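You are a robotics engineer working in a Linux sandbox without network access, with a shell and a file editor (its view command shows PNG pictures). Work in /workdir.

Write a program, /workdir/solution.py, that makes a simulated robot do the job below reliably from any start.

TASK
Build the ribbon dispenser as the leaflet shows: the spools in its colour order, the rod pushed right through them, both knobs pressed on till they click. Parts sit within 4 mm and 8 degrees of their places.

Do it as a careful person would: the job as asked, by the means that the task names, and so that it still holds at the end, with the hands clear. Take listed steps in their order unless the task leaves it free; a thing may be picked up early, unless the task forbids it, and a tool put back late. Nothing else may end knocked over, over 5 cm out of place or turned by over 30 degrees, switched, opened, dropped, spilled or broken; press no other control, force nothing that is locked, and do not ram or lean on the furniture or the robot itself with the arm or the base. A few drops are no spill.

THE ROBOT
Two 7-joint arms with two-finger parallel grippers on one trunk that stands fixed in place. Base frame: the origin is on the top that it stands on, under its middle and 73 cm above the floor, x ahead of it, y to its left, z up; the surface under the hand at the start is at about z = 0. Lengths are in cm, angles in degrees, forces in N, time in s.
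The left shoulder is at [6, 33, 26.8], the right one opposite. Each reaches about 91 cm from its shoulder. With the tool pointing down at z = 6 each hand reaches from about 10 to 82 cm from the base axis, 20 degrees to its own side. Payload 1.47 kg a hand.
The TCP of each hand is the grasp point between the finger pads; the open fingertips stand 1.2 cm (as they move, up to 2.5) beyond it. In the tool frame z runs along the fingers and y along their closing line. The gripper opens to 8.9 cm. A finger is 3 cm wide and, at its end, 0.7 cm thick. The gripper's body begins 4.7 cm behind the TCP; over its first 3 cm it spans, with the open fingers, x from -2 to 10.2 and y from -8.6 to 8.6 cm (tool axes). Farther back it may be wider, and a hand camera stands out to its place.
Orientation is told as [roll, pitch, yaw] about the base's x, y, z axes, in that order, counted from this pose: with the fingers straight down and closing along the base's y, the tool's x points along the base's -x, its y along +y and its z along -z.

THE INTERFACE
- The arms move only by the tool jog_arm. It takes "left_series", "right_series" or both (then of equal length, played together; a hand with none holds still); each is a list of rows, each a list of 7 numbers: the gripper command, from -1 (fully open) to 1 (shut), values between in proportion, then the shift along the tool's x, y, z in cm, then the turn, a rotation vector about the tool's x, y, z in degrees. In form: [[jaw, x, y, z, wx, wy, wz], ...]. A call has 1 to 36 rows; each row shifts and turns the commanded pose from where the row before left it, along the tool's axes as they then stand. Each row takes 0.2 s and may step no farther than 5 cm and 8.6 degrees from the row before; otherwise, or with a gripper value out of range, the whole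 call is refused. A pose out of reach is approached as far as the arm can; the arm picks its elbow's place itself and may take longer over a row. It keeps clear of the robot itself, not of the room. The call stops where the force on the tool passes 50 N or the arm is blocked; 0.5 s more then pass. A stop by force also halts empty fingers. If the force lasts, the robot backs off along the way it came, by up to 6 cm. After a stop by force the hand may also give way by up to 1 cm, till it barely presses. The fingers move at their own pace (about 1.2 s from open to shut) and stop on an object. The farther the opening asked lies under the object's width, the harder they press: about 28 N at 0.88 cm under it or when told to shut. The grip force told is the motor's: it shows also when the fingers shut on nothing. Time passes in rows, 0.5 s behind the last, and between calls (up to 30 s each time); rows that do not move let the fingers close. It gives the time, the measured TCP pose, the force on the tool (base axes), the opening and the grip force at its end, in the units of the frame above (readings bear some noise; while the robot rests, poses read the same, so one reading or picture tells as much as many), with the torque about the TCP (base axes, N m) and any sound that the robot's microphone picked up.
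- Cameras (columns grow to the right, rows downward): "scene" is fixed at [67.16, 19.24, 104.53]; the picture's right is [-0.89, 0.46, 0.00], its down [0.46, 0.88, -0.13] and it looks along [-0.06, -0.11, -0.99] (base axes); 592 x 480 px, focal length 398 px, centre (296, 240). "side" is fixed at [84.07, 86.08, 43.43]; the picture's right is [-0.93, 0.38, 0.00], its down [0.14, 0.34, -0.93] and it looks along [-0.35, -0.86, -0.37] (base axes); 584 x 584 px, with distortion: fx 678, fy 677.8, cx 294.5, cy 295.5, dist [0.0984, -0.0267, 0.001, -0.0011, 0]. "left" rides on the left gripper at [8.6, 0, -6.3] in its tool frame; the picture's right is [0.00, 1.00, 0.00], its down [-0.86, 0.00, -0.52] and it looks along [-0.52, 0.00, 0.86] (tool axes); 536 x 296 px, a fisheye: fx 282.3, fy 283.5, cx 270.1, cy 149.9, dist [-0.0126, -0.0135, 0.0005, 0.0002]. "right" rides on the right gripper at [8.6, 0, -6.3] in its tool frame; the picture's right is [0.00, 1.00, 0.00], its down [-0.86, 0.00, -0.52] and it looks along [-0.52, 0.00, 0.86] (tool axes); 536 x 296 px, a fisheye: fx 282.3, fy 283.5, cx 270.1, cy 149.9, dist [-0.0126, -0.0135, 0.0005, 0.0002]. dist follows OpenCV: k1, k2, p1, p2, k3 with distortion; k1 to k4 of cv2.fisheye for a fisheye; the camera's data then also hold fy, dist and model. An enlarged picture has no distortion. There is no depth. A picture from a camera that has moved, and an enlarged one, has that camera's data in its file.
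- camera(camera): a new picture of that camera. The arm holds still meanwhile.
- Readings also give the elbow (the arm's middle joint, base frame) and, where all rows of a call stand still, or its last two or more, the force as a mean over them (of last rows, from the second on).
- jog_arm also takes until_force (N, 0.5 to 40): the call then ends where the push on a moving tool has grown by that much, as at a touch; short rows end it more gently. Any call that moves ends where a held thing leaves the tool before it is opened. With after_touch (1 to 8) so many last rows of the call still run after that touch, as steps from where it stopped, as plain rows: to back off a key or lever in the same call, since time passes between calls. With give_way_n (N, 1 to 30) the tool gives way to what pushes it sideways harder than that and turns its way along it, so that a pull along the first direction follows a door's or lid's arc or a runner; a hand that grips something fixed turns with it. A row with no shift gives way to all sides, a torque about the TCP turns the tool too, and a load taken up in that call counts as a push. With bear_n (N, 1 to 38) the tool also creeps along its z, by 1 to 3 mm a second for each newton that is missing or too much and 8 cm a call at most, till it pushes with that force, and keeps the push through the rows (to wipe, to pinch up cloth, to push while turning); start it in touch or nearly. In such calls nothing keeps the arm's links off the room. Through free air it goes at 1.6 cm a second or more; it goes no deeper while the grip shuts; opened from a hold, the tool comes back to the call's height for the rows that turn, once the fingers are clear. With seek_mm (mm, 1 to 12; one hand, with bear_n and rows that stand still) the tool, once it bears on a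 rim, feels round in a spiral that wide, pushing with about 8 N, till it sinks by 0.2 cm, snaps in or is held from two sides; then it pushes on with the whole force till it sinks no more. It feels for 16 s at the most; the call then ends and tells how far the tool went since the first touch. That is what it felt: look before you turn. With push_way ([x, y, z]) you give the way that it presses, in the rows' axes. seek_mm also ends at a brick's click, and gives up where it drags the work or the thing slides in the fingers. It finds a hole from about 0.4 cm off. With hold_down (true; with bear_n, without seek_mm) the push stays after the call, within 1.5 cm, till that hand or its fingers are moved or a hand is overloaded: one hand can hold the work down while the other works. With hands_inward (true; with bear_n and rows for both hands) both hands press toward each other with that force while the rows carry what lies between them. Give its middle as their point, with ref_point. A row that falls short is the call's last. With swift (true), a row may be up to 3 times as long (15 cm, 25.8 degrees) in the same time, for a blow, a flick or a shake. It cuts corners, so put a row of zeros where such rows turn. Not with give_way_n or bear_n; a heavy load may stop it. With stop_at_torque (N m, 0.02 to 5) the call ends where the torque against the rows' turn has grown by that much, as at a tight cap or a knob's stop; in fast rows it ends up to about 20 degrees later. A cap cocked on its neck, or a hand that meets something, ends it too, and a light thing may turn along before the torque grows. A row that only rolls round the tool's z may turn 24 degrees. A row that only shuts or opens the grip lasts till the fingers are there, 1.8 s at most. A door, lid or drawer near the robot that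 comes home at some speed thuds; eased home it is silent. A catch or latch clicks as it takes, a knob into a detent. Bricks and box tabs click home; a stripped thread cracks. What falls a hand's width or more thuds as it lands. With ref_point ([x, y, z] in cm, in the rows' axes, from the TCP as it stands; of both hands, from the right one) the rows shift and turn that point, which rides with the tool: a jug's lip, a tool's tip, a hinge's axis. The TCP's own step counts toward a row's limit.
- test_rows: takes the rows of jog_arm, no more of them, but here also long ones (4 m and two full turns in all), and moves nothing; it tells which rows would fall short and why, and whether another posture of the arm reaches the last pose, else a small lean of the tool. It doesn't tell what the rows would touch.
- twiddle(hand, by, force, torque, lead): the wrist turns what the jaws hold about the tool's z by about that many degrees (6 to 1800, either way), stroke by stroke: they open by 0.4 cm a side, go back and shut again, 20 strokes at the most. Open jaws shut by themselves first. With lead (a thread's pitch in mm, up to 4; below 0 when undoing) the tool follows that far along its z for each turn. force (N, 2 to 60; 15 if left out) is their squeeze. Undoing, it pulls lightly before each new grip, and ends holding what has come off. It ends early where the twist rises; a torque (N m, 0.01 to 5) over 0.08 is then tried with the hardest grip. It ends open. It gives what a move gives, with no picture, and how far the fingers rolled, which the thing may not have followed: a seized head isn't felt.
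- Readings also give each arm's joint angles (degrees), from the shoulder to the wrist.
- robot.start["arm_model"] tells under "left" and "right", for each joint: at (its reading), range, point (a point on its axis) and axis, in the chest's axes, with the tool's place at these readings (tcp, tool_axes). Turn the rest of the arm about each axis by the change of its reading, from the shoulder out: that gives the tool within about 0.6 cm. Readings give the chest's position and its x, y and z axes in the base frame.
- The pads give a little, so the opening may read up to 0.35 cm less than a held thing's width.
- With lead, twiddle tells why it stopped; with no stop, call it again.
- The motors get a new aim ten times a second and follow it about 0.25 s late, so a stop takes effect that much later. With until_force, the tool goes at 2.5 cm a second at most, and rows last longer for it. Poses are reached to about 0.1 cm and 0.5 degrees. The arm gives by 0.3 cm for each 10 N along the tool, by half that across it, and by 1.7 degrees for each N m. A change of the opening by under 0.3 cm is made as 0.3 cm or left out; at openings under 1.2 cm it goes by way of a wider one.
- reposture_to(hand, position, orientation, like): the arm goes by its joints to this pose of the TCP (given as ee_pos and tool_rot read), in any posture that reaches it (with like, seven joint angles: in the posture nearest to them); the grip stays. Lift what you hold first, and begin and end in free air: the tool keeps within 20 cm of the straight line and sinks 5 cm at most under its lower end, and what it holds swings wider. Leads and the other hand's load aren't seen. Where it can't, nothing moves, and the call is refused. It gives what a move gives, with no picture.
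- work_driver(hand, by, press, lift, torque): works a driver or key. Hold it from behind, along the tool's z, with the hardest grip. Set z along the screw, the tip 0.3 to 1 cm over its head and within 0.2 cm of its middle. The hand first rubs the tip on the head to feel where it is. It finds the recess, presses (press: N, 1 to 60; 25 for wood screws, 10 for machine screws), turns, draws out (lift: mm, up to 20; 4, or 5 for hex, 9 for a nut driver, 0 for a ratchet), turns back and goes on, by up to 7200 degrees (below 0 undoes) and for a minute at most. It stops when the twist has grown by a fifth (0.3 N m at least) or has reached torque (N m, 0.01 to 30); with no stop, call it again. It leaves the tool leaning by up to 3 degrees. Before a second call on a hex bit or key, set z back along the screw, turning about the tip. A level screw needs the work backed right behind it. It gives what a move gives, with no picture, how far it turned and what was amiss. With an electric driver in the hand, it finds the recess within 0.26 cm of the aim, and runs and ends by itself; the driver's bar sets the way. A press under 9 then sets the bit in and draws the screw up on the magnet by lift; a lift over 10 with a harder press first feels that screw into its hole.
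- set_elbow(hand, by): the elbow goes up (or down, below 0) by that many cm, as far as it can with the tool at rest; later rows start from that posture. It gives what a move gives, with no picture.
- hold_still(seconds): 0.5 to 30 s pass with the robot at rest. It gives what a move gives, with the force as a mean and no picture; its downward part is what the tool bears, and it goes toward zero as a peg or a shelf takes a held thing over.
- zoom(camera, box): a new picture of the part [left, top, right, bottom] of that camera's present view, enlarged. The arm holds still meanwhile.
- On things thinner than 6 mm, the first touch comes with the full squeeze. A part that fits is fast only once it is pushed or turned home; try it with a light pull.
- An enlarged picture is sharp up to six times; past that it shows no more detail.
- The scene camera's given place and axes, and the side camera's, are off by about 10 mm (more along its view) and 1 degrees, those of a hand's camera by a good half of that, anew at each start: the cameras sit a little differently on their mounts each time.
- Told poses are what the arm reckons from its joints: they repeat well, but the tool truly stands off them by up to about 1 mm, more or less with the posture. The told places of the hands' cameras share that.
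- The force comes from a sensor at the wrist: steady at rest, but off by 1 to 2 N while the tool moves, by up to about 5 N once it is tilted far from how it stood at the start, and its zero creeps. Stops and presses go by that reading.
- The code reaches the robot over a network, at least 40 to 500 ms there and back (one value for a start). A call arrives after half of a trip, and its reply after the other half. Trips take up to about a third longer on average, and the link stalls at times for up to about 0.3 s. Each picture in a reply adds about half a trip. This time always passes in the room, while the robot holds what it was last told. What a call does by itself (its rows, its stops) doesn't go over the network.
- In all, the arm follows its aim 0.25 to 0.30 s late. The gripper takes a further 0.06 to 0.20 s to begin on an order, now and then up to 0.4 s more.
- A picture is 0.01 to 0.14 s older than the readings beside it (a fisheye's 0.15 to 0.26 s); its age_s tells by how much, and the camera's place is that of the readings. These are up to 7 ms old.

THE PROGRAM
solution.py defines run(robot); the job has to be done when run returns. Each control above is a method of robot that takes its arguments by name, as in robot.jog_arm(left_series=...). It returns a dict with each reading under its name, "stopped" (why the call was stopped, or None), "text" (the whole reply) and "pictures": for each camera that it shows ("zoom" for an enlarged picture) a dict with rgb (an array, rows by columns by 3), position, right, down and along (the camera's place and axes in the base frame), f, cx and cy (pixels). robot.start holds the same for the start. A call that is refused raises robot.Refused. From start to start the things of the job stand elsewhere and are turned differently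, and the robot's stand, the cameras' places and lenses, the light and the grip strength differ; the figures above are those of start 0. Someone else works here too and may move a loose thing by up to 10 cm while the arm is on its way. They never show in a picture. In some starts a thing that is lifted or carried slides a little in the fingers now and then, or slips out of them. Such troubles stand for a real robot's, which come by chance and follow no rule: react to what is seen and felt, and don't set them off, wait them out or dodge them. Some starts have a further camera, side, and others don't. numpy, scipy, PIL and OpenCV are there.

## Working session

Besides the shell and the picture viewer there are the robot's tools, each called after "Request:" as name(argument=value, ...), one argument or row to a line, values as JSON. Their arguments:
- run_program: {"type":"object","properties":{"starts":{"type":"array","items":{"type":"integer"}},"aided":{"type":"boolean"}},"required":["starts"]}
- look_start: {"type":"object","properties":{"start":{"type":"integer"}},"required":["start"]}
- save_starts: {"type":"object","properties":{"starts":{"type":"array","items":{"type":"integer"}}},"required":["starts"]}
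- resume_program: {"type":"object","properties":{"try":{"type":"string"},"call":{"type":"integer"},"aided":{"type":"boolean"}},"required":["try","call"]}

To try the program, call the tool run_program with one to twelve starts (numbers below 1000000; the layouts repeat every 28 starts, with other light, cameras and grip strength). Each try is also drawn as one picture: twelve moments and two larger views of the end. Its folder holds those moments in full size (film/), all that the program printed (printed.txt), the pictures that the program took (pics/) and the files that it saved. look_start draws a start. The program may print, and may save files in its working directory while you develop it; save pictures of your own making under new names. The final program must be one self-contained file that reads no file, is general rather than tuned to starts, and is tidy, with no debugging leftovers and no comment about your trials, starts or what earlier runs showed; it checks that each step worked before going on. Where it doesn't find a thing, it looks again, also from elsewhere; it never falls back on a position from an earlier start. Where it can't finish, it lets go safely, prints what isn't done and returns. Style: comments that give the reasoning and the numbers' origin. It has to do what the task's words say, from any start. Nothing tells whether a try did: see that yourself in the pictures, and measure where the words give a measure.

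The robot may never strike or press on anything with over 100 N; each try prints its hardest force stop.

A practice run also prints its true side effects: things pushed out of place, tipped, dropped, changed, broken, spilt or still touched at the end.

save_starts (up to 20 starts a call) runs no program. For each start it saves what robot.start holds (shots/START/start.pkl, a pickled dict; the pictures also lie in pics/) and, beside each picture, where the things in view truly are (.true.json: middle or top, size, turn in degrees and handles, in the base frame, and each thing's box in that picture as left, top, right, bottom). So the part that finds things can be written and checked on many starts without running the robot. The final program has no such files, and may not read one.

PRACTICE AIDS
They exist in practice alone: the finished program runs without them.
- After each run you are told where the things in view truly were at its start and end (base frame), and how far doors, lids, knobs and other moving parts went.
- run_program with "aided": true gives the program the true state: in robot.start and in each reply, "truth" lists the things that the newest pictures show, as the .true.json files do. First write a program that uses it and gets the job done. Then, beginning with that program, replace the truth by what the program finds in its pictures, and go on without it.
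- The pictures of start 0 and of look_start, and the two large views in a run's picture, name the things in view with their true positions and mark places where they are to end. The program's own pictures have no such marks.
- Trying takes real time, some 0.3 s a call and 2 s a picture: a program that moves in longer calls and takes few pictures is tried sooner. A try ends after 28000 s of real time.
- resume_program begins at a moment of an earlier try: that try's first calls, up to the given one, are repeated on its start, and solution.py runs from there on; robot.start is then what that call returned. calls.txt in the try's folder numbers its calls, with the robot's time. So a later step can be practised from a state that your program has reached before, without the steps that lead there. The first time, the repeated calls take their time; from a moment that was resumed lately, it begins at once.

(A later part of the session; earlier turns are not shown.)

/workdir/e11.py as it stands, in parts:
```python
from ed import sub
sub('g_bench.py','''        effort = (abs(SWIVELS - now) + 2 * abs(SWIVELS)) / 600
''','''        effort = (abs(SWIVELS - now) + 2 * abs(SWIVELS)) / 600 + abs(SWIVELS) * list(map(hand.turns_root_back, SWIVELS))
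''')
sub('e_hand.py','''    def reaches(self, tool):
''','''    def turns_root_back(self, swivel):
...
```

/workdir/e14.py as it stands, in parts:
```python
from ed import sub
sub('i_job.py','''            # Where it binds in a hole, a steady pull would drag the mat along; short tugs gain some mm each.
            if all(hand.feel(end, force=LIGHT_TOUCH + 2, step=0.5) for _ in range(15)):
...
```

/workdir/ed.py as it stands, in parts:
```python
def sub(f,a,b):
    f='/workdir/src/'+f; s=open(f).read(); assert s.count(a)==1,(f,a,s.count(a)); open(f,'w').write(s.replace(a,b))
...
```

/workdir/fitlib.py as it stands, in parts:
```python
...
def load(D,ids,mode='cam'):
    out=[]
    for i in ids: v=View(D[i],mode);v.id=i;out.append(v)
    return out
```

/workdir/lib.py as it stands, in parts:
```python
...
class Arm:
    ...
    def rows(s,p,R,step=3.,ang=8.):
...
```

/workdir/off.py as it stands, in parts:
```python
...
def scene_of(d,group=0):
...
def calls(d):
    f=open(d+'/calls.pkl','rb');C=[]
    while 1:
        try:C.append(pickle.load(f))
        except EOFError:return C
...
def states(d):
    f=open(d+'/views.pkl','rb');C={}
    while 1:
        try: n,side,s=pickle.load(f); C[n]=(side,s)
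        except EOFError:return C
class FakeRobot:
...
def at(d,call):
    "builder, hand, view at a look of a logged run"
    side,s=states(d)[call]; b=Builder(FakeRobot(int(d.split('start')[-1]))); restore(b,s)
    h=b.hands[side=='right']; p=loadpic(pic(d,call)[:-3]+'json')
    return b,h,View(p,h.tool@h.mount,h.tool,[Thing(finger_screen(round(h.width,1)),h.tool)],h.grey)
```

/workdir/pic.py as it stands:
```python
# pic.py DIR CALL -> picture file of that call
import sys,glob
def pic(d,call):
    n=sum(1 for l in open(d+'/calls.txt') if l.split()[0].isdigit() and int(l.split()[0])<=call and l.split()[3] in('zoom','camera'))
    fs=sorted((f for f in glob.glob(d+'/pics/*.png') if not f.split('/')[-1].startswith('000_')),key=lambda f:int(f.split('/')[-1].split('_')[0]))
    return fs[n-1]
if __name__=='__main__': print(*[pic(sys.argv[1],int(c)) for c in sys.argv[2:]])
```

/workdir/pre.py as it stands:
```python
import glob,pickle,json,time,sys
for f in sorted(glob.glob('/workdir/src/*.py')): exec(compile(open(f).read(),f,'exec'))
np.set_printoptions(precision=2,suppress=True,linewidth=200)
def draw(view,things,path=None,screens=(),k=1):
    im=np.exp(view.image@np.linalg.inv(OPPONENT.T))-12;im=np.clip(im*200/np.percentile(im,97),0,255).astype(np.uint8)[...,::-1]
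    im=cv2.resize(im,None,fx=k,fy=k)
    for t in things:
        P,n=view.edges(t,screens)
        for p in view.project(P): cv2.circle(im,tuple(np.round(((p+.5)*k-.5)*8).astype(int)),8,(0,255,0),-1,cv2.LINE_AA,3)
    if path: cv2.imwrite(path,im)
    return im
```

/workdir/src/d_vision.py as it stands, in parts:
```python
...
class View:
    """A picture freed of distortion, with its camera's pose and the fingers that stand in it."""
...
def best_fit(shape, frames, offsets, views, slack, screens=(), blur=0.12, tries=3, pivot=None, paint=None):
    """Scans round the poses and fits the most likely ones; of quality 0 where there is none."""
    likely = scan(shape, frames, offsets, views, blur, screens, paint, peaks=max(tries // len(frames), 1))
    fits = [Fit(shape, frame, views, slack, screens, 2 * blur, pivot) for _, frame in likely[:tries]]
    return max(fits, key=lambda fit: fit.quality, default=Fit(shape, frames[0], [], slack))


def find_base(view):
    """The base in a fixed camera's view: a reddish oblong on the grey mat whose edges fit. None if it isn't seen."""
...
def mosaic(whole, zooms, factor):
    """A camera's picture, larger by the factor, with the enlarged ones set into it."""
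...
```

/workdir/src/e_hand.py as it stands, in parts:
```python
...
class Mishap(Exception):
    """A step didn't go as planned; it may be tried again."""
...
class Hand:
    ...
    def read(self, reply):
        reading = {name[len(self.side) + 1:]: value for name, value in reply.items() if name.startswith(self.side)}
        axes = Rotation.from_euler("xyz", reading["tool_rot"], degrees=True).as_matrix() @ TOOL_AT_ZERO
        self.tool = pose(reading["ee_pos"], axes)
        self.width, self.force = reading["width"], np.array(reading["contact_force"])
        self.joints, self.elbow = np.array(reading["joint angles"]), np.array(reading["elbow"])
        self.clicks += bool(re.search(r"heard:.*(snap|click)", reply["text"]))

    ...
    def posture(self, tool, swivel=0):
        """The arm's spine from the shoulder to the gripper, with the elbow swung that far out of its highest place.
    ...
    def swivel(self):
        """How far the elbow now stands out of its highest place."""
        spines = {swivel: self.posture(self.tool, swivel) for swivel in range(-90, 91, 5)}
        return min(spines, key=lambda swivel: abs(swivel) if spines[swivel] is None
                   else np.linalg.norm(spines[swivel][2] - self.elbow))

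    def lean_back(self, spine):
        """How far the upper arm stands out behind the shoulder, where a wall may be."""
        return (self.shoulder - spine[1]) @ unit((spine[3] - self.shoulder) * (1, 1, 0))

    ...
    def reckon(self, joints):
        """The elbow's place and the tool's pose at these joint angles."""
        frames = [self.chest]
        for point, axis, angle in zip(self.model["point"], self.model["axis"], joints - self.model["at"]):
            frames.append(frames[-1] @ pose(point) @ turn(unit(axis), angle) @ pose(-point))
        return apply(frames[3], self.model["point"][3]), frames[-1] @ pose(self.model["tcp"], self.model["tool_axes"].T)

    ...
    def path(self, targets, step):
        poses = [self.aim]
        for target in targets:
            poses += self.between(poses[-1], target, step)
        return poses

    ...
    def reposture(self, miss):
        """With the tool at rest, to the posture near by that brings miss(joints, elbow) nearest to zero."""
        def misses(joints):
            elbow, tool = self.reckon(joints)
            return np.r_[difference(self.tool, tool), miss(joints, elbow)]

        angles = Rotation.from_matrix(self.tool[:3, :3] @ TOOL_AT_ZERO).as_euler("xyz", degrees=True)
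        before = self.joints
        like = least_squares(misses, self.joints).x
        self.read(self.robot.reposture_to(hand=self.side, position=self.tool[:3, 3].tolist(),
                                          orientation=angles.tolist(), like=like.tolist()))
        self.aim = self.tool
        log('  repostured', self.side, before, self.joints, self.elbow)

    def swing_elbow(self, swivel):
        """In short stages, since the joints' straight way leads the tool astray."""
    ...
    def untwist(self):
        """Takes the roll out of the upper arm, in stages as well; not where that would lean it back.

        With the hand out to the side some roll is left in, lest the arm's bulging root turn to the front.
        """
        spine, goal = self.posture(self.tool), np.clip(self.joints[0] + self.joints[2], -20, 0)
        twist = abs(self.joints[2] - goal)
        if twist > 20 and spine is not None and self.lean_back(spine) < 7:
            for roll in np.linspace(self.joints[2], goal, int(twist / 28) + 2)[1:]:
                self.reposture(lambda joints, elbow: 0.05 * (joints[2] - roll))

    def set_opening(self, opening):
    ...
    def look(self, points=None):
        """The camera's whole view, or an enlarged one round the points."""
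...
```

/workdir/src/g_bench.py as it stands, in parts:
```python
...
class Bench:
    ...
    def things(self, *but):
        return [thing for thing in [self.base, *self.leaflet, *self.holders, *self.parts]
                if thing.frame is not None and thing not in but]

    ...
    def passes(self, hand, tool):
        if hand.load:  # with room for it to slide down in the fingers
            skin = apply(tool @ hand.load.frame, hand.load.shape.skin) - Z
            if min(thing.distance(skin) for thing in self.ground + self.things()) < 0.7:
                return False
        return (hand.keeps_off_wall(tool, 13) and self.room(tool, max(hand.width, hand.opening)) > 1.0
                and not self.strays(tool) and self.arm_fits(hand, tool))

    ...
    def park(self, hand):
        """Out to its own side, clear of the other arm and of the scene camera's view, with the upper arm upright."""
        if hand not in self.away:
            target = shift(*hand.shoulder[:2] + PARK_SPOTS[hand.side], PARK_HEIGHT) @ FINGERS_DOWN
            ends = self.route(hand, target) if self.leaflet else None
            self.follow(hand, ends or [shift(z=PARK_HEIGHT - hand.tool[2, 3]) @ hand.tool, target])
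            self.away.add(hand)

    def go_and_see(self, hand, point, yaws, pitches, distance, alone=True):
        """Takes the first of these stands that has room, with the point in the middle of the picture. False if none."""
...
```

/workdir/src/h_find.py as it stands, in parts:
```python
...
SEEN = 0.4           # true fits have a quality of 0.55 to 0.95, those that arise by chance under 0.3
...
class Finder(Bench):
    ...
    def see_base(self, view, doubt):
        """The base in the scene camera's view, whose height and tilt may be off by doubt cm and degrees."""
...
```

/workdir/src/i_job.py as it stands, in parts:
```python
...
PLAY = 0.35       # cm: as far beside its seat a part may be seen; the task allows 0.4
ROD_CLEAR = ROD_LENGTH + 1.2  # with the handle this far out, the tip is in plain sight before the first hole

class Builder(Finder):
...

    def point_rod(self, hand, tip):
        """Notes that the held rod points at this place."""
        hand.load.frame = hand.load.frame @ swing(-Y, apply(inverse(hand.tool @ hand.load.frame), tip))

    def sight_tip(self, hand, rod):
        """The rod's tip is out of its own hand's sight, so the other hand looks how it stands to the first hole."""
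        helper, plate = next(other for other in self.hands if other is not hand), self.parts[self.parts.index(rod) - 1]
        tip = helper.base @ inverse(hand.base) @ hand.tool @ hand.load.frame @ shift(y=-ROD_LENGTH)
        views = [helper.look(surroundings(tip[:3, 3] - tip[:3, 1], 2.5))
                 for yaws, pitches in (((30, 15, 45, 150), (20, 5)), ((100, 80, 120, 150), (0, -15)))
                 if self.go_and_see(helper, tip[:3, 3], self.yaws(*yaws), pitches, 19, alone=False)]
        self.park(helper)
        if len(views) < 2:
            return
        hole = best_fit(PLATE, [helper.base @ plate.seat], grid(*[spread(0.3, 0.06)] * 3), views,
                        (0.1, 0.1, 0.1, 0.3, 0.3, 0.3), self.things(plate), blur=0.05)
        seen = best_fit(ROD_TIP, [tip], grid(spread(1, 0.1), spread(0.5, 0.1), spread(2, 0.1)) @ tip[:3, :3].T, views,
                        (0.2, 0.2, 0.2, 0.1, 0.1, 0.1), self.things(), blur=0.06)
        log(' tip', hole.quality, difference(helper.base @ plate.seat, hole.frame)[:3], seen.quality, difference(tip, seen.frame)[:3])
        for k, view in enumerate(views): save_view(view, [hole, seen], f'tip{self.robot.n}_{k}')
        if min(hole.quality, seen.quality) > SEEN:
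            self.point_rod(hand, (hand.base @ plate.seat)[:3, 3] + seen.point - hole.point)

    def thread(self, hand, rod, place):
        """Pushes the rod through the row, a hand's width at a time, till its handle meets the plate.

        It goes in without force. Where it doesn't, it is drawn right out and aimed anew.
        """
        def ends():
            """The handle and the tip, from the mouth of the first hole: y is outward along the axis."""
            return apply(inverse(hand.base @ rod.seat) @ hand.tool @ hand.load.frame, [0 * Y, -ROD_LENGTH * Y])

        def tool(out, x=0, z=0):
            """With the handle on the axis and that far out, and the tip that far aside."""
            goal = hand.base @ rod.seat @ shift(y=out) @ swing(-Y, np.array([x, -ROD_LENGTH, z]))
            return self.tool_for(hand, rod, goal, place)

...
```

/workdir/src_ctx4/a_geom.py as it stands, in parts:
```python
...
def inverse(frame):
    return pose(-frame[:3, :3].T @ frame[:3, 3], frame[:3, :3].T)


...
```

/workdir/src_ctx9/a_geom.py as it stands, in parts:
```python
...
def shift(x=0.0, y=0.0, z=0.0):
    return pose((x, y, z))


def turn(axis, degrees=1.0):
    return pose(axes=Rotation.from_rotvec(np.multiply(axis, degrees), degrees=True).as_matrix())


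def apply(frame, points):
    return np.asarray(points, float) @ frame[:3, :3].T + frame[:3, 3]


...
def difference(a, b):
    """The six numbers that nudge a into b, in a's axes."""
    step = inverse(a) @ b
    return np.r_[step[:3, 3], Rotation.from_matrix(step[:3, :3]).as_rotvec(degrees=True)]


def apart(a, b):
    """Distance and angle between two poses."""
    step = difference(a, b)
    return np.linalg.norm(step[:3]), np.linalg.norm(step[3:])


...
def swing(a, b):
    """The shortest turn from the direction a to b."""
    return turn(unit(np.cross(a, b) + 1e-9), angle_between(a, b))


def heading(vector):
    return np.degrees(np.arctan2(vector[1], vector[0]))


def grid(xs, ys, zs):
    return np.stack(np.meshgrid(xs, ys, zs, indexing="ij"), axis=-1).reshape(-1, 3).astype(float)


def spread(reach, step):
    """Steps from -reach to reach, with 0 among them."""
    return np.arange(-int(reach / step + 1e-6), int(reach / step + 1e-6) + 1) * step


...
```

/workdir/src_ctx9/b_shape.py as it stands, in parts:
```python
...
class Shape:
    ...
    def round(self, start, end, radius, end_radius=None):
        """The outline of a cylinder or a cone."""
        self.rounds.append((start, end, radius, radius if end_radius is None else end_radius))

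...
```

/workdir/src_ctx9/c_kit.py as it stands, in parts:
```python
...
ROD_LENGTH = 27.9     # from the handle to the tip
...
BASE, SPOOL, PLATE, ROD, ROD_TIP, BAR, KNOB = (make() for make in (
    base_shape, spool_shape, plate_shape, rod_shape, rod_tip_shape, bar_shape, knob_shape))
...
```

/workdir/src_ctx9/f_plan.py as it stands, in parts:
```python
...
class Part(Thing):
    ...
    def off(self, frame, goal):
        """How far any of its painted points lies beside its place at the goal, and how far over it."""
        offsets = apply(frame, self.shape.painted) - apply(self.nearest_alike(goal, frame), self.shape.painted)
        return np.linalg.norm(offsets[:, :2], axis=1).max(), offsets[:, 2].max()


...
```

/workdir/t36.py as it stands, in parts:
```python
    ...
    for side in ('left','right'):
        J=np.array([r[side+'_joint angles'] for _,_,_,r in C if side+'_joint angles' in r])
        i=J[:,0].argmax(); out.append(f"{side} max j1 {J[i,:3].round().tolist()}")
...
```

View /workdir/v.png

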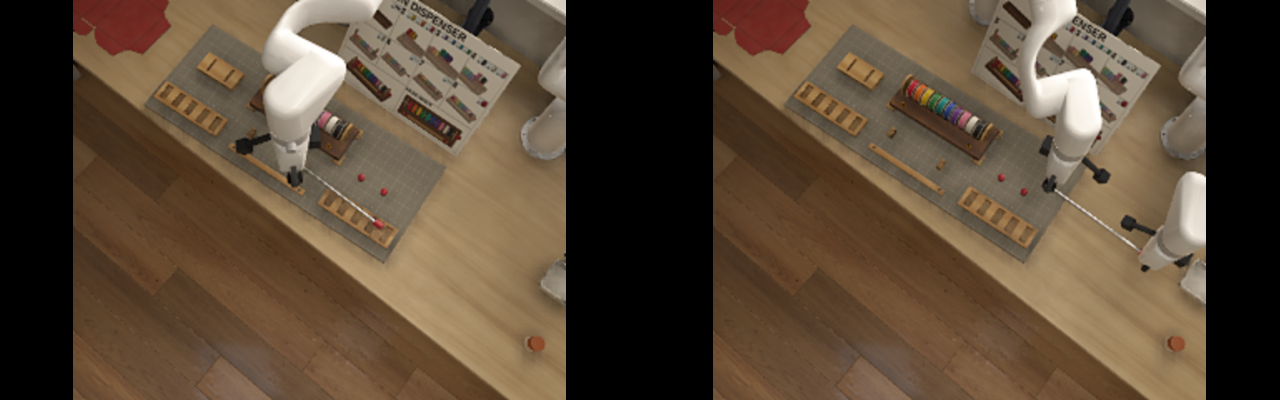

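```bash
cd /workdir; cat > t41.py <<'E'
# untwist, kinematically, from all logged postures before a reposture
exec(open('off.py').read())
log=lambda *a:None
import os
if not os.path.exists('/tmp/post.pkl'):
    P=[]
    for d in sorted(glob.glob('runs/03[12579]_start*')):
        try: C=calls(d)
        except Exception: continue
        for (n0,a,_,r0),(n,name,k,r) in zip(C,C[1:]):
            if name=='reposture_to' and a!='reposture_to': P.append((d,n,k['hand'],r0))
    pickle.dump(P,open('/tmp/post.pkl','wb'))
P=pickle.load(open('/tmp/post.pkl','rb')); H={}; rows=[]
P=[p for i,p in enumerate(P) if abs(p[3][p[2]+'_joint angles'][2])>55 or i%8==0]
for d,n,side,r in P:
    L=int(d.split('start')[-1])%28
    if (L,side) not in H: H[L,side]=Hand(FakeRobot(L),side)
    h=H[L,side]; h.read(r); h.elbow,h.tool=h.reckon(h.joints); j0=h.joints; T=h.tool; st=dict(dev=0,low=h.elbow[2],n=0); z0=h.elbow[2]
    def rep(hand,position,orientation,like):
        j=least_squares(lambda j:np.r_[10*difference(T,h.reckon(j)[1]),0.01*(j-like)],like).x
        for s in np.linspace(0,1,7):
            e,t=h.reckon(h.joints+s*(j-h.joints)); st['dev']=max(st['dev'],apart(t,T)[0]); st['low']=min(st['low'],e[2])
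        st['n']+=1
        return dict(r,**{side+'_joint angles':j,side+'_elbow':h.reckon(j)[0]})
    h.robot.reposture_to=rep; h.untwist(); sp=h.posture(T)
    if sp is not None and st['n']: rows.append((abs(h.joints[2]),st['dev'],z0-st['low'],f"{d[5:]} {n} {side[0]} z={T[2,3]:.0f} lean={h.lean_back(sp):.1f} {j0[:3].round()} -> {h.joints[:3].round()} n={st['n']} dev={st['dev']:.1f} sink={z0-st['low']:.1f}"))
print(len(rows),'cases; twisted still',sum(r[0]>30 for r in rows),'dev>3',sum(r[1]>3 for r in rows),'sink>2',sum(r[2]>2 for r in rows))
for i in range(3):
    for r in sorted(rows,key=lambda r:-r[i])[:int(sys.argv[1])]: print(r[3])
    print()
E
time timeout 560 python3 t41.py 5
```

```text
181 cases; twisted still 6 dev>3 2 sink>2 9
037_start2845 11 r z=38 lean=5.2 [-94.  32. 118.] -> [-91.  35. 118.] n=5 dev=0.0 sink=1.1
037_start2845 17 r z=38 lean=4.7 [-109.   28.  118.] -> [-104.   33.  117.] n=5 dev=0.1 sink=1.7
035_start2117 11 r z=38 lean=3.9 [-98.  27. 115.] -> [-96.  29. 115.] n=5 dev=0.1 sink=1.1
035_start2117 17 r z=38 lean=3.5 [-113.   22.  115.] -> [-106.   27.  114.] n=5 dev=0.2 sink=1.8
037_start2845 6 r z=25 lean=4.6 [-81.  46. 110.] -> [-84.  40. 110.] n=4 dev=0.0 sink=0.0

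035_start2117 23 r z=38 lean=2.1 [-120.   16.  110.] -> [-11.  -4. -10.] n=5 dev=5.4 sink=1.0
037_start2845 23 r z=38 lean=2.1 [-115.   21.  109.] -> [-15.  -4.  -7.] n=5 dev=5.4 sink=0.5
032_start2025 49 l z=13 lean=-8.7 [109.  52. -81.] -> [45. 17. -0.] n=3 dev=2.5 sink=0.0
031_start1040 48 l z=14 lean=-8.5 [109.  51. -81.] -> [45. 16.  0.] n=3 dev=2.4 sink=0.0
039_start2814 440 l z=38 lean=2.1 [ 79. -40. -69.] -> [155. -97.   0.] n=3 dev=2.4 sink=21.9

039_start2814 502 l z=20 lean=-7.3 [ 174.  -23. -123.] -> [ 223. -123.    0.] n=5 dev=1.9 sink=37.2
039_start2814 504 l z=19 lean=-9.7 [ 176.  -33. -118.] -> [ 225. -122.    0.] n=5 dev=1.5 sink=34.4
039_start2814 507 l z=18 lean=-11.8 [ 175.  -48. -105.] -> [ 228. -121.    0.] n=4 dev=1.8 sink=29.2
039_start2814 522 l z=19 lean=-10.1 [168. -61. -90.] -> [ 226. -122.    0.] n=4 dev=1.3 sink=25.4
039_start2814 517 l z=18 lean=-12.6 [175. -63. -93.] -> [ 228. -121.   -0.] n=4 dev=1.3 sink=23.8

real	0m8.877s
user	0m8.912s
sys	0m0.073s
```

```bash
cd /workdir && cat > e15.py <<'E'
from ed import sub
sub('e_hand.py','''        twist = abs(self.joints[2] - goal)
        if twist > 20 and spine is not None and self.lean_back(spine) < 7:
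            for roll in np.linspace(self.joints[2], goal, int(twist / 28) + 2)[1:]:
                self.reposture(lambda joints, elbow: 0.05 * (joints[2] - roll))
''','''        if abs(self.joints[2] - goal) < 20 or spine is None or self.lean_back(spine) > 7:
            return
        if abs(self.swivel()) > 20:  # from there, the roll might as well be taken out by letting the elbow sink
            self.swing_elbow(15 * np.sign(self.swivel()))
        # A shoulder that faces away from the hand can come round only while the upper arm stands upright.
        if self.lean_back(spine) * np.sign(self.joints[1]) < 3:
            for roll in np.linspace(self.joints[2], goal, int(abs(self.joints[2] - goal) / 28) + 2)[1:]:
                self.reposture(lambda joints, elbow: np.r_[0.05 * (joints[2] - roll), 0.05 * (elbow - spine[2])])
''')
E
python3 e15.py; sed -i 's/i%8==0/i%3==0/' t41.py; timeout 560 python3 t41.py 9
```

```text
322 cases; twisted still 12 dev>3 2 sink>2 0
039_start2814 512 l z=18 lean=-12.6 [175. -65. -91.] -> [ 203.  -28. -149.] n=3 dev=1.1 sink=0.0
039_start2814 517 l z=18 lean=-12.6 [175. -63. -93.] -> [ 203.  -28. -149.] n=3 dev=1.1 sink=0.0
039_start2814 507 l z=18 lean=-11.8 [ 175.  -48. -105.] -> [ 200.  -26. -147.] n=2 dev=1.0 sink=0.0
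039_start2814 522 l z=19 lean=-10.1 [168. -61. -90.] -> [ 195.  -23. -143.] n=3 dev=1.2 sink=0.0
039_start2814 504 l z=19 lean=-9.7 [ 176.  -33. -118.] -> [ 193.  -23. -142.] n=1 dev=0.9 sink=0.0
037_start2845 11 r z=38 lean=5.2 [-94.  32. 118.] -> [-126.   15.  136.] n=2 dev=0.4 sink=0.0
037_start2845 17 r z=38 lean=4.7 [-109.   28.  118.] -> [-135.   14.  133.] n=1 dev=1.0 sink=0.0
035_start2117 11 r z=38 lean=3.9 [-98.  27. 115.] -> [-123.   13.  128.] n=1 dev=0.9 sink=0.0
037_start2845 6 r z=25 lean=4.6 [-81.  46. 110.] -> [-113.   16.  127.] n=2 dev=1.0 sink=0.0

035_start2117 23 r z=38 lean=2.1 [-120.   16.  110.] -> [-11.  -4. -10.] n=5 dev=5.1 sink=0.5
037_start2845 23 r z=38 lean=2.1 [-115.   21.  109.] -> [-15.  -4.  -7.] n=6 dev=5.0 sink=0.0
031_start1078 82 l z=11 lean=-8.1 [102.  38. -70.] -> [39. 15.  0.] n=3 dev=1.7 sink=0.0
035_start2019 91 r z=10 lean=-9.2 [ 76.  38. -67.] -> [17. 18.  0.] n=3 dev=1.7 sink=0.0
032_start2025 49 l z=13 lean=-8.7 [109.  52. -81.] -> [45. 17.  0.] n=4 dev=1.6 sink=0.0
035_start2019 99 r z=10 lean=-15.7 [ 51.  46. -54.] -> [12. 31. -3.] n=2 dev=1.6 sink=0.0
031_start1040 48 l z=14 lean=-8.5 [109.  51. -81.] -> [45. 16.  0.] n=4 dev=1.6 sink=0.0
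037_start2803 191 r z=11 lean=-12.4 [ 64.  54. -74.] -> [15. 24. -9.] n=3 dev=1.5 sink=0.0
037_start2831 185 r z=11 lean=-12.9 [ 63.  55. -73.] -> [15. 25. -9.] n=3 dev=1.5 sink=0.0

035_start2117 23 r z=38 lean=2.1 [-120.   16.  110.] -> [-11.  -4. -10.] n=5 dev=5.1 sink=0.5
035_start2054 443 r z=16 lean=-2.3 [ 3.  4. 24.] -> [27.  4.  0.] n=1 dev=0.1 sink=0.0
031_start1078 62 l z=15 lean=-0.2 [109.   1. -76.] -> [33.  0. -0.] n=3 dev=0.0 sink=0.0
037_start2817 634 r z=27 lean=-1.7 [18.  3. 23.] -> [40.  3.  0.] n=1 dev=0.1 sink=0.0
035_start2054 351 r z=9 lean=-1.5 [ 6.  3. 23.] -> [30.  3.  0.] n=1 dev=0.0 sink=0.0
037_start2808 91 r z=22 lean=-2.3 [22.  4. 22.] -> [43.  4.  0.] n=1 dev=0.1 sink=0.0
032_start2017 185 r z=13 lean=-0.8 [ 60.   2. -28.] -> [32.  1.  0.] n=1 dev=0.0 sink=0.0
032_start2017 299 r z=13 lean=-3.1 [ 56.   6. -27.] -> [29.  6.  0.] n=1 dev=0.2 sink=0.0
032_start2035 385 l z=21 lean=-1.5 [ 22.   3. -22.] -> [1. 3. 0.] n=1 dev=0.0 sink=0.0
```

```bash
cd /workdir && cat > e16.py <<'E'
from ed import sub
sub('e_hand.py','''        if abs(self.swivel()) > 20:  # from there, the roll might as well be taken out by letting the elbow sink
            self.swing_elbow(15 * np.sign(self.swivel()))
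        # A shoulder that faces away from the hand can come round only while the upper arm stands upright.
        if self.lean_back(spine) * np.sign(self.joints[1]) < 3:
            for roll in np.linspace(self.joints[2], goal, int(abs(self.joints[2] - goal) / 28) + 2)[1:]:
                self.reposture(lambda joints, elbow: np.r_[0.05 * (joints[2] - roll), 0.05 * (elbow - spine[2])])
''','''        if self.lean_back(spine) * np.sign(self.joints[1]) > 3:
            return  # a shoulder that faces away from the hand can come round only while the upper arm is upright
        if abs(self.swivel()) > 20:  # from there, the roll might as well be taken out by letting the elbow sink
            self.swing_elbow(15 * np.sign(self.swivel()))
        for roll in np.linspace(self.joints[2], goal, int(abs(self.joints[2] - goal) / 28) + 2)[1:]:
            self.reposture(lambda joints, elbow: 0.05 * np.r_[joints[2] - roll, elbow - spine[2]])
''')
sub('g_bench.py','''        if hand.load:  # with room for it to slide down in the fingers
            skin = apply(tool @ hand.load.frame, hand.load.shape.skin) - Z
''','''        if hand.load:  # with room for it to slide down in the fingers by 1 cm, or to tip by 14 degrees
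            skin = apply(tool @ hand.load.frame, hand.load.shape.skin)
            skin[:, 2] -= np.maximum(np.linalg.norm(skin - tool[:3, 3], axis=1) / 4, 1)
''')
sub('i_job.py','''ROD_CLEAR = ROD_LENGTH + 1.2  # with the handle this far out, the tip is in plain sight before the first hole''',
'''ROD_CLEAR = ROD_LENGTH + 1.8  # with the handle this far out, the tip is in plain sight and clear of the base''')
s=open('src/i_job.py').read()
i,j=s.index('    def point_rod'),s.index('    def thread(')
s=s[:i]+'''    def point_rod(self, hand, tip):
        """Notes that the held rod, turned about its handle's middle, points at this place."""
        handle = hand.load.frame @ shift(y=1.2)
        hand.load.frame = handle @ swing(-Y, apply(inverse(hand.tool @ handle), tip)) @ shift(y=-1.2)

    def sight_tip(self, hand, rod):
        """The rod's tip is out of its own hand's sight, so the other hand looks how it stands to the first hole.

        The rod may have tipped in the fingers, as far as down to the mat.
        """
        helper, plate = next(other for other in self.hands if other is not hand), self.parts[self.parts.index(rod) - 1]
        held = helper.base @ inverse(hand.base) @ hand.tool @ hand.load.frame
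        tip = held @ shift(y=-ROD_LENGTH)
        views = [helper.look(apply(tip, grid((-2, 2), (-3.5, 2), (-3.5, 2.5))))
                 for yaws, pitches in (((30, 15, 45, 150), (20, 5)), ((100, 80, 120, 150), (0, -15)))
                 if self.go_and_see(helper, apply(tip, -0.6 * Y), self.yaws(*yaws), pitches, 19, alone=False)]
        self.park(helper)
        if len(views) < 2:
            return
        hole = best_fit(PLATE, [helper.base @ plate.seat], grid(*[spread(0.3, 0.06)] * 3), views,
                        (0.1, 0.1, 0.1, 0.3, 0.3, 0.3), self.things(plate), blur=0.05)
        seen = best_fit(ROD_TIP, [held @ turn(X, tilt) @ shift(y=-ROD_LENGTH) for tilt in spread(8, 2)],
                        grid(spread(1, 0.1), spread(0.5, 0.1), spread(0.5, 0.1)) @ tip[:3, :3].T, views,
                        (0.2, 0.2, 0.2, 0.1, 0.1, 0.1), self.things(), blur=0.06, tries=5)
        log(' tip', hole.quality, difference(helper.base @ plate.seat, hole.frame)[:3], seen.quality, difference(tip, seen.frame)[:3])
        for k, view in enumerate(views): save_view(view, [hole, seen], f'tip{self.robot.n}_{k}')
        if min(hole.quality, seen.quality) < SEEN:
            raise Mishap("the rod's tip isn't seen before the first hole")
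        self.point_rod(hand, (hand.base @ plate.seat)[:3, 3] + seen.point - hole.point)

'''+s[j:]
open('src/i_job.py','w').write(s)
E
python3 e16.py
grep -h " tip " runs/02[35]*/log.txt runs/03*/log.txt | sed -E 's/ \[[^]]*\]//g' | awk '{print $2"/"$3}' | sort -t/ -k2 -n | tr '\n' ' '; echo
cat > t42.py <<'E'
exec(open('off.py').read())
save_view=lambda *a:None
for d in sys.argv[1:]:
    S=states(d); old=[l for l in open(d+'/log.txt') if l.startswith(' tip')]
    ns=sorted({int(f.split('tip')[-1].split('_')[0]) for f in glob.glob(d+'/tip*.jpg')})
    for n,o in list(zip(ns,old))[:6]:
        c=sorted(m for m in S if m<=n)[-2:]; V=[at(d,m) for m in c]; b,helper,_=V[1]; it=iter(v[2] for v in V)
        hand=[h for h in b.hands if h is not helper][0]
        helper.look=lambda p:next(it); b.go_and_see=lambda *a,**k:True; b.park=lambda h:None
        log=lambda *a:print(d[-4:],round(a[3],2),a[4].round(2),'| was',o.split(']')[1])
        try: b.sight_tip(hand,b.parts[12])
        except Mishap as e: print(e)
E
timeout 560 python3 t42.py runs/039_start28{18,01,20,21,22,23,24,25,73} runs/037_start2817
```

```text
0.76/0.13 0.78/0.13 0.69/0.15 0.58/0.17 0.79/0.19 0.75/0.26 0.7/0.52 0.75/0.55 0.78/0.55 0.06/0.56 0.76/0.56 0.78/0.56 0.06/0.57 0.74/0.57 0.75/0.57 0.81/0.57 0.05/0.58 0.06/0.58 0.7/0.58 0.73/0.58 0.76/0.58 0.68/0.59 0.71/0.59 0.72/0.59 0.78/0.59 0.71/0.6 0.73/0.6 0.76/0.6 0.77/0.6 0.72/0.61 0.73/0.61 0.73/0.61 0.76/0.61 0.79/0.61 0.79/0.61 0.73/0.62 0.78/0.62 0.62/0.63 0.73/0.63 0.75/0.63 0.74/0.64 0.74/0.64 0.75/0.64 0.76/0.64 0.76/0.64 0.76/0.64 0.78/0.64 0.67/0.65 0.69/0.65 0.74/0.65 0.76/0.65 0.77/0.65 0.77/0.65 0.78/0.65 0.78/0.65 0.8/0.65 0.8/0.65 0.66/0.66 0.7/0.66 0.78/0.66 0.79/0.66 0.73/0.67 0.78/0.67 0.79/0.67 0.8/0.67 0.77/0.68 0.78/0.68 0.81/0.68 0.78/0.7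 0.78/0.7 0.7/0.71 0.76/0.71 0.77/0.72 0.76/0.73 
2818 0.63 [ 0.12  0.05 -3.24] | was  0.26 [ 0.01  0.57 -2.07
2818 0.68 [ 0.    0.12 -3.33] | was  0.15 [-0.1   0.14 -2.09
2818 0.7 [ 0.01  0.09 -3.44] | was  0.13 [ 0.25 -0.03 -1.99
2818 0.67 [ 0.01  0.18 -3.52] | was  0.13 [ 0.54  0.17 -1.8 
2818 0.7 [-0.01  0.14 -3.44] | was  0.19 [ 0.55  0.09 -1.63
2818 0.63 [ 0.09  0.17 -3.4 ] | was  0.17 [ 0.29  0.   -2.06
2801 0.65 [-0.03  0.01 -0.16] | was  0.65 [-0.03  0.01 -0.16
2820 0.62 [-0.08 -0.13 -0.02] | was  0.62 [-0.08 -0.13 -0.02
2821 0.67 [-0.   -0.02 -0.15] | was  0.67 [-0.   -0.02 -0.15
2822 0.58 [-0.01  0.1   0.02] | was  0.58 [-0.01  0.1   0.02
2823 0.66 [-0.09 -0.09  0.08] | was  0.66 [-0.09 -0.09  0.08
2824 0.68 [-0.03 -0.13 -0.06] | was  0.68 [-0.03 -0.13 -0.06
2825 0.65 [-0.02  0.   -0.11] | was  0.65 [-0.02  0.   -0.11
2873 0.62 [-0.08  0.16  0.62] | was  0.6 [-0.07  0.18  0.58
2817 0.66 [0.31 0.09 0.24] | was  0.66 [0.31 0.09 0.24
2817 0.65 [0.08 0.04 0.69] | was  0.61 [0.07 0.06 0.64
2817 0.63 [0.02 0.07 0.16] | was  0.63 [0.02 0.07 0.16
```

```bash
cd /workdir && sed -n '/== rod 2/,/== rod 4/p' runs/039_start2818/log.txt | grep -v "repostured\|colours" | cut -c1-150; python3 - <<'E'
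exec(open('/workdir/off.py').read())
S=states('/workdir/runs/039_start2818'); n=max(S); print(S[n][1]['base'][:3,3])
E
grep -n "ROD" src/c_kit.py src/f_plan.py
```

```text
== rod 2 call 1009 t 1472.1
examine rod 0.29 [   0.41   -0.04    0.52   -0.01   -1.81 -179.6 ]
leaflet 0.83 [18.29 -3.52 13.64]
  search [0.58, 0.55, 0.3, 0.24, 0.39, 0.38, 0.29, 0.3]
examine rod 0.4 [ 0.74 25.85 -0.28 -5.97 -0.15  3.21]
  search [0.49, 0.53, 0.34, 0.26, 0.25, 0.25, 0.34, 0.26]
examine rod 0.42 [  0.84   0.79  -0.69  -0.69 -17.11 174.83]
  search [0.45, 0.58, 0.55, 0.47, 0.48, 0.44, 0.48, 0.46]
examine rod 0.44 [  25.35  -51.73   -2.18    0.04   -0.92 -175.58]
examine rod 0.48 [ -0.59 -11.75   1.58   0.16   5.27 177.19]
examine rod 0.25 [  13.34  -11.74   -0.83    0.02   -0.58 -175.5 ]
  search [0.56, 0.58, 0.3, 0.28, 0.42, 0.42, 0.29, 0.19]
examine rod 0.37 [  0.11  28.38  -1.61  -0.11  -5.51 178.92]
  search [0.51, 0.45, 0.32, 0.35, 0.34, 0.33, 0.25, 0.15]
  search [0.56, 0.58, 0.46, 0.43, 0.44, 0.42, 0.39, 0.38]
examine rod 0.52 [19.49  7.65 -2.55  1.79  0.12  7.45]
  search [0.3, 0.33, 0.44, 0.44, 0.33, 0.34, 0.25, 0.2]
examine rod 0.16 [ -2.52 -27.8    2.09   5.45  -4.16 -75.21]
  search [0.26, 0.36, 0.41, 0.35, 0.28, 0.31, 0.2, 0.3]
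examine rod 0.37 [ 6.04 -0.55  0.69  1.56  0.04  2.8 ]
  search [0.42, 0.41, 0.42, 0.39, 0.47, 0.45, 0.39, 0.41]
examine rod 0.49 [18.15 -7.82 -2.05  0.76  0.08 12.53]
examine rod 0.35 [   9.02  -48.6    -0.53    0.06   -1.19 -175.21]
examine rod 0.57 [ 5.45 -6.39 -1.61  1.84  0.07  4.48]
  search [0.35, 0.34, 0.32, 0.34, 0.35, 0.35, 0.19, 0.2]
  search [0.34, 0.48, 0.41, 0.39, 0.26, 0.25, 0.24, 0.18]
examine rod 0.41 [ 1.77 23.4   1.5   0.48 -0.    0.03]
examine rod 0.46 [ 5.33  2.16 -1.35 -9.53 -0.64  7.3 ]
  search [0.56, 0.47, 0.47, 0.49, 0.53, 0.47, 0.44, 0.44]
examine rod 0.27 [16.28 -0.66 -1.18  0.77  0.03  4.5 ]
examine rod 0.57 [ 5.09 -5.63 -2.36  1.41  0.03  4.07]
examine rod 0.46 [ 19.52 -26.96  -2.06   0.12   3.2  176.12]
  search [0.43, 0.56, 0.02, 0.12, 0.24, 0.42, 0.24, 0.31]
  search [0.32, 0.71, 0.0, 0.14, 0.32, 0.32, 0.25, 0.25]
examine rod 0.88 [ 0.06 25.9  -1.84  1.62 -0.07 -0.28]
 off rod 12.82 -3.29
MISHAP no grasp for the rod where it lay 1551
== rod 3 call 1552 t 2352.6
examine rod 0.89 [ 0.06 25.91 -1.87  1.83 -0.16 -0.37]
 off rod 12.84 -3.32
MISHAP no grasp for the rod where it lay 1565
== rod 4 call 1566 t 2377.7
[40.98 -2.05  3.28]
src/c_kit.py:12:ROD_LENGTH = 27.9     # from the handle to the tip
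src/c_kit.py:71:    shape.round(0 * Y, (0.6 - ROD_LENGTH) * Y, 0.37)
src/c_kit.py:72:    shape.round((0.6 - ROD_LENGTH) * Y, -ROD_LENGTH * Y, 0.37, 0.13)
src/c_kit.py:74:    shape.solid((-0.36, 0.6 - ROD_LENGTH, -0.36), (0.36, 0, 0.36), 1)
src/c_kit.py:116:BASE, SPOOL, PLATE, ROD, ROD_TIP, BAR, KNOB = (make() for make in (
src/c_kit.py:143:ROD_RESTS = Holder([((x, y - 0.6, 0), (x + 0.85, y + 0.6, 2.3)) for x in (-1.3, 0.45) for y in (-7.85, 7.85)], ROD,
src/f_plan.py:68:RODS = Kind(
src/f_plan.py:69:    ROD, half_turns(), Y, all_round(0.9, [1.1], 1.5), all_round(2, (-10, -5, 5, 10), 1.5),
src/f_plan.py:122:            Part(RODS, "rod", shift(0, SLOT_Y + 0.3, AXLE_Z), -Y),
```

```bash
cd /workdir; cat > t43.py <<'E'
exec(open('off.py').read())
import time
d='runs/039_start2818'; S=states(d); n=min(m for m in S if m>1009); b,_,_=at(d,n)
w,z=scene_of(d,1); view=View(mosaic(w,z,3),b.scene_cam); print(len(z))
f=find_base(view); print(f and (f.quality,f.point,heading(f.frame[:3,0])))
t=time.time(); f=b.see_base(view,0.01); print(f.quality,f.point,heading(f.frame[:3,0]),time.time()-t)
E
python3 t43.py
```

```text
9
(np.float64(0.34505549600554936), array([ 39.29, -12.6 ,   2.92]), np.float64(4.428822923323356))
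0.3360130469759809 [ 39.47 -12.79   3.28] 4.433230411349759 0.9656960964202881
```

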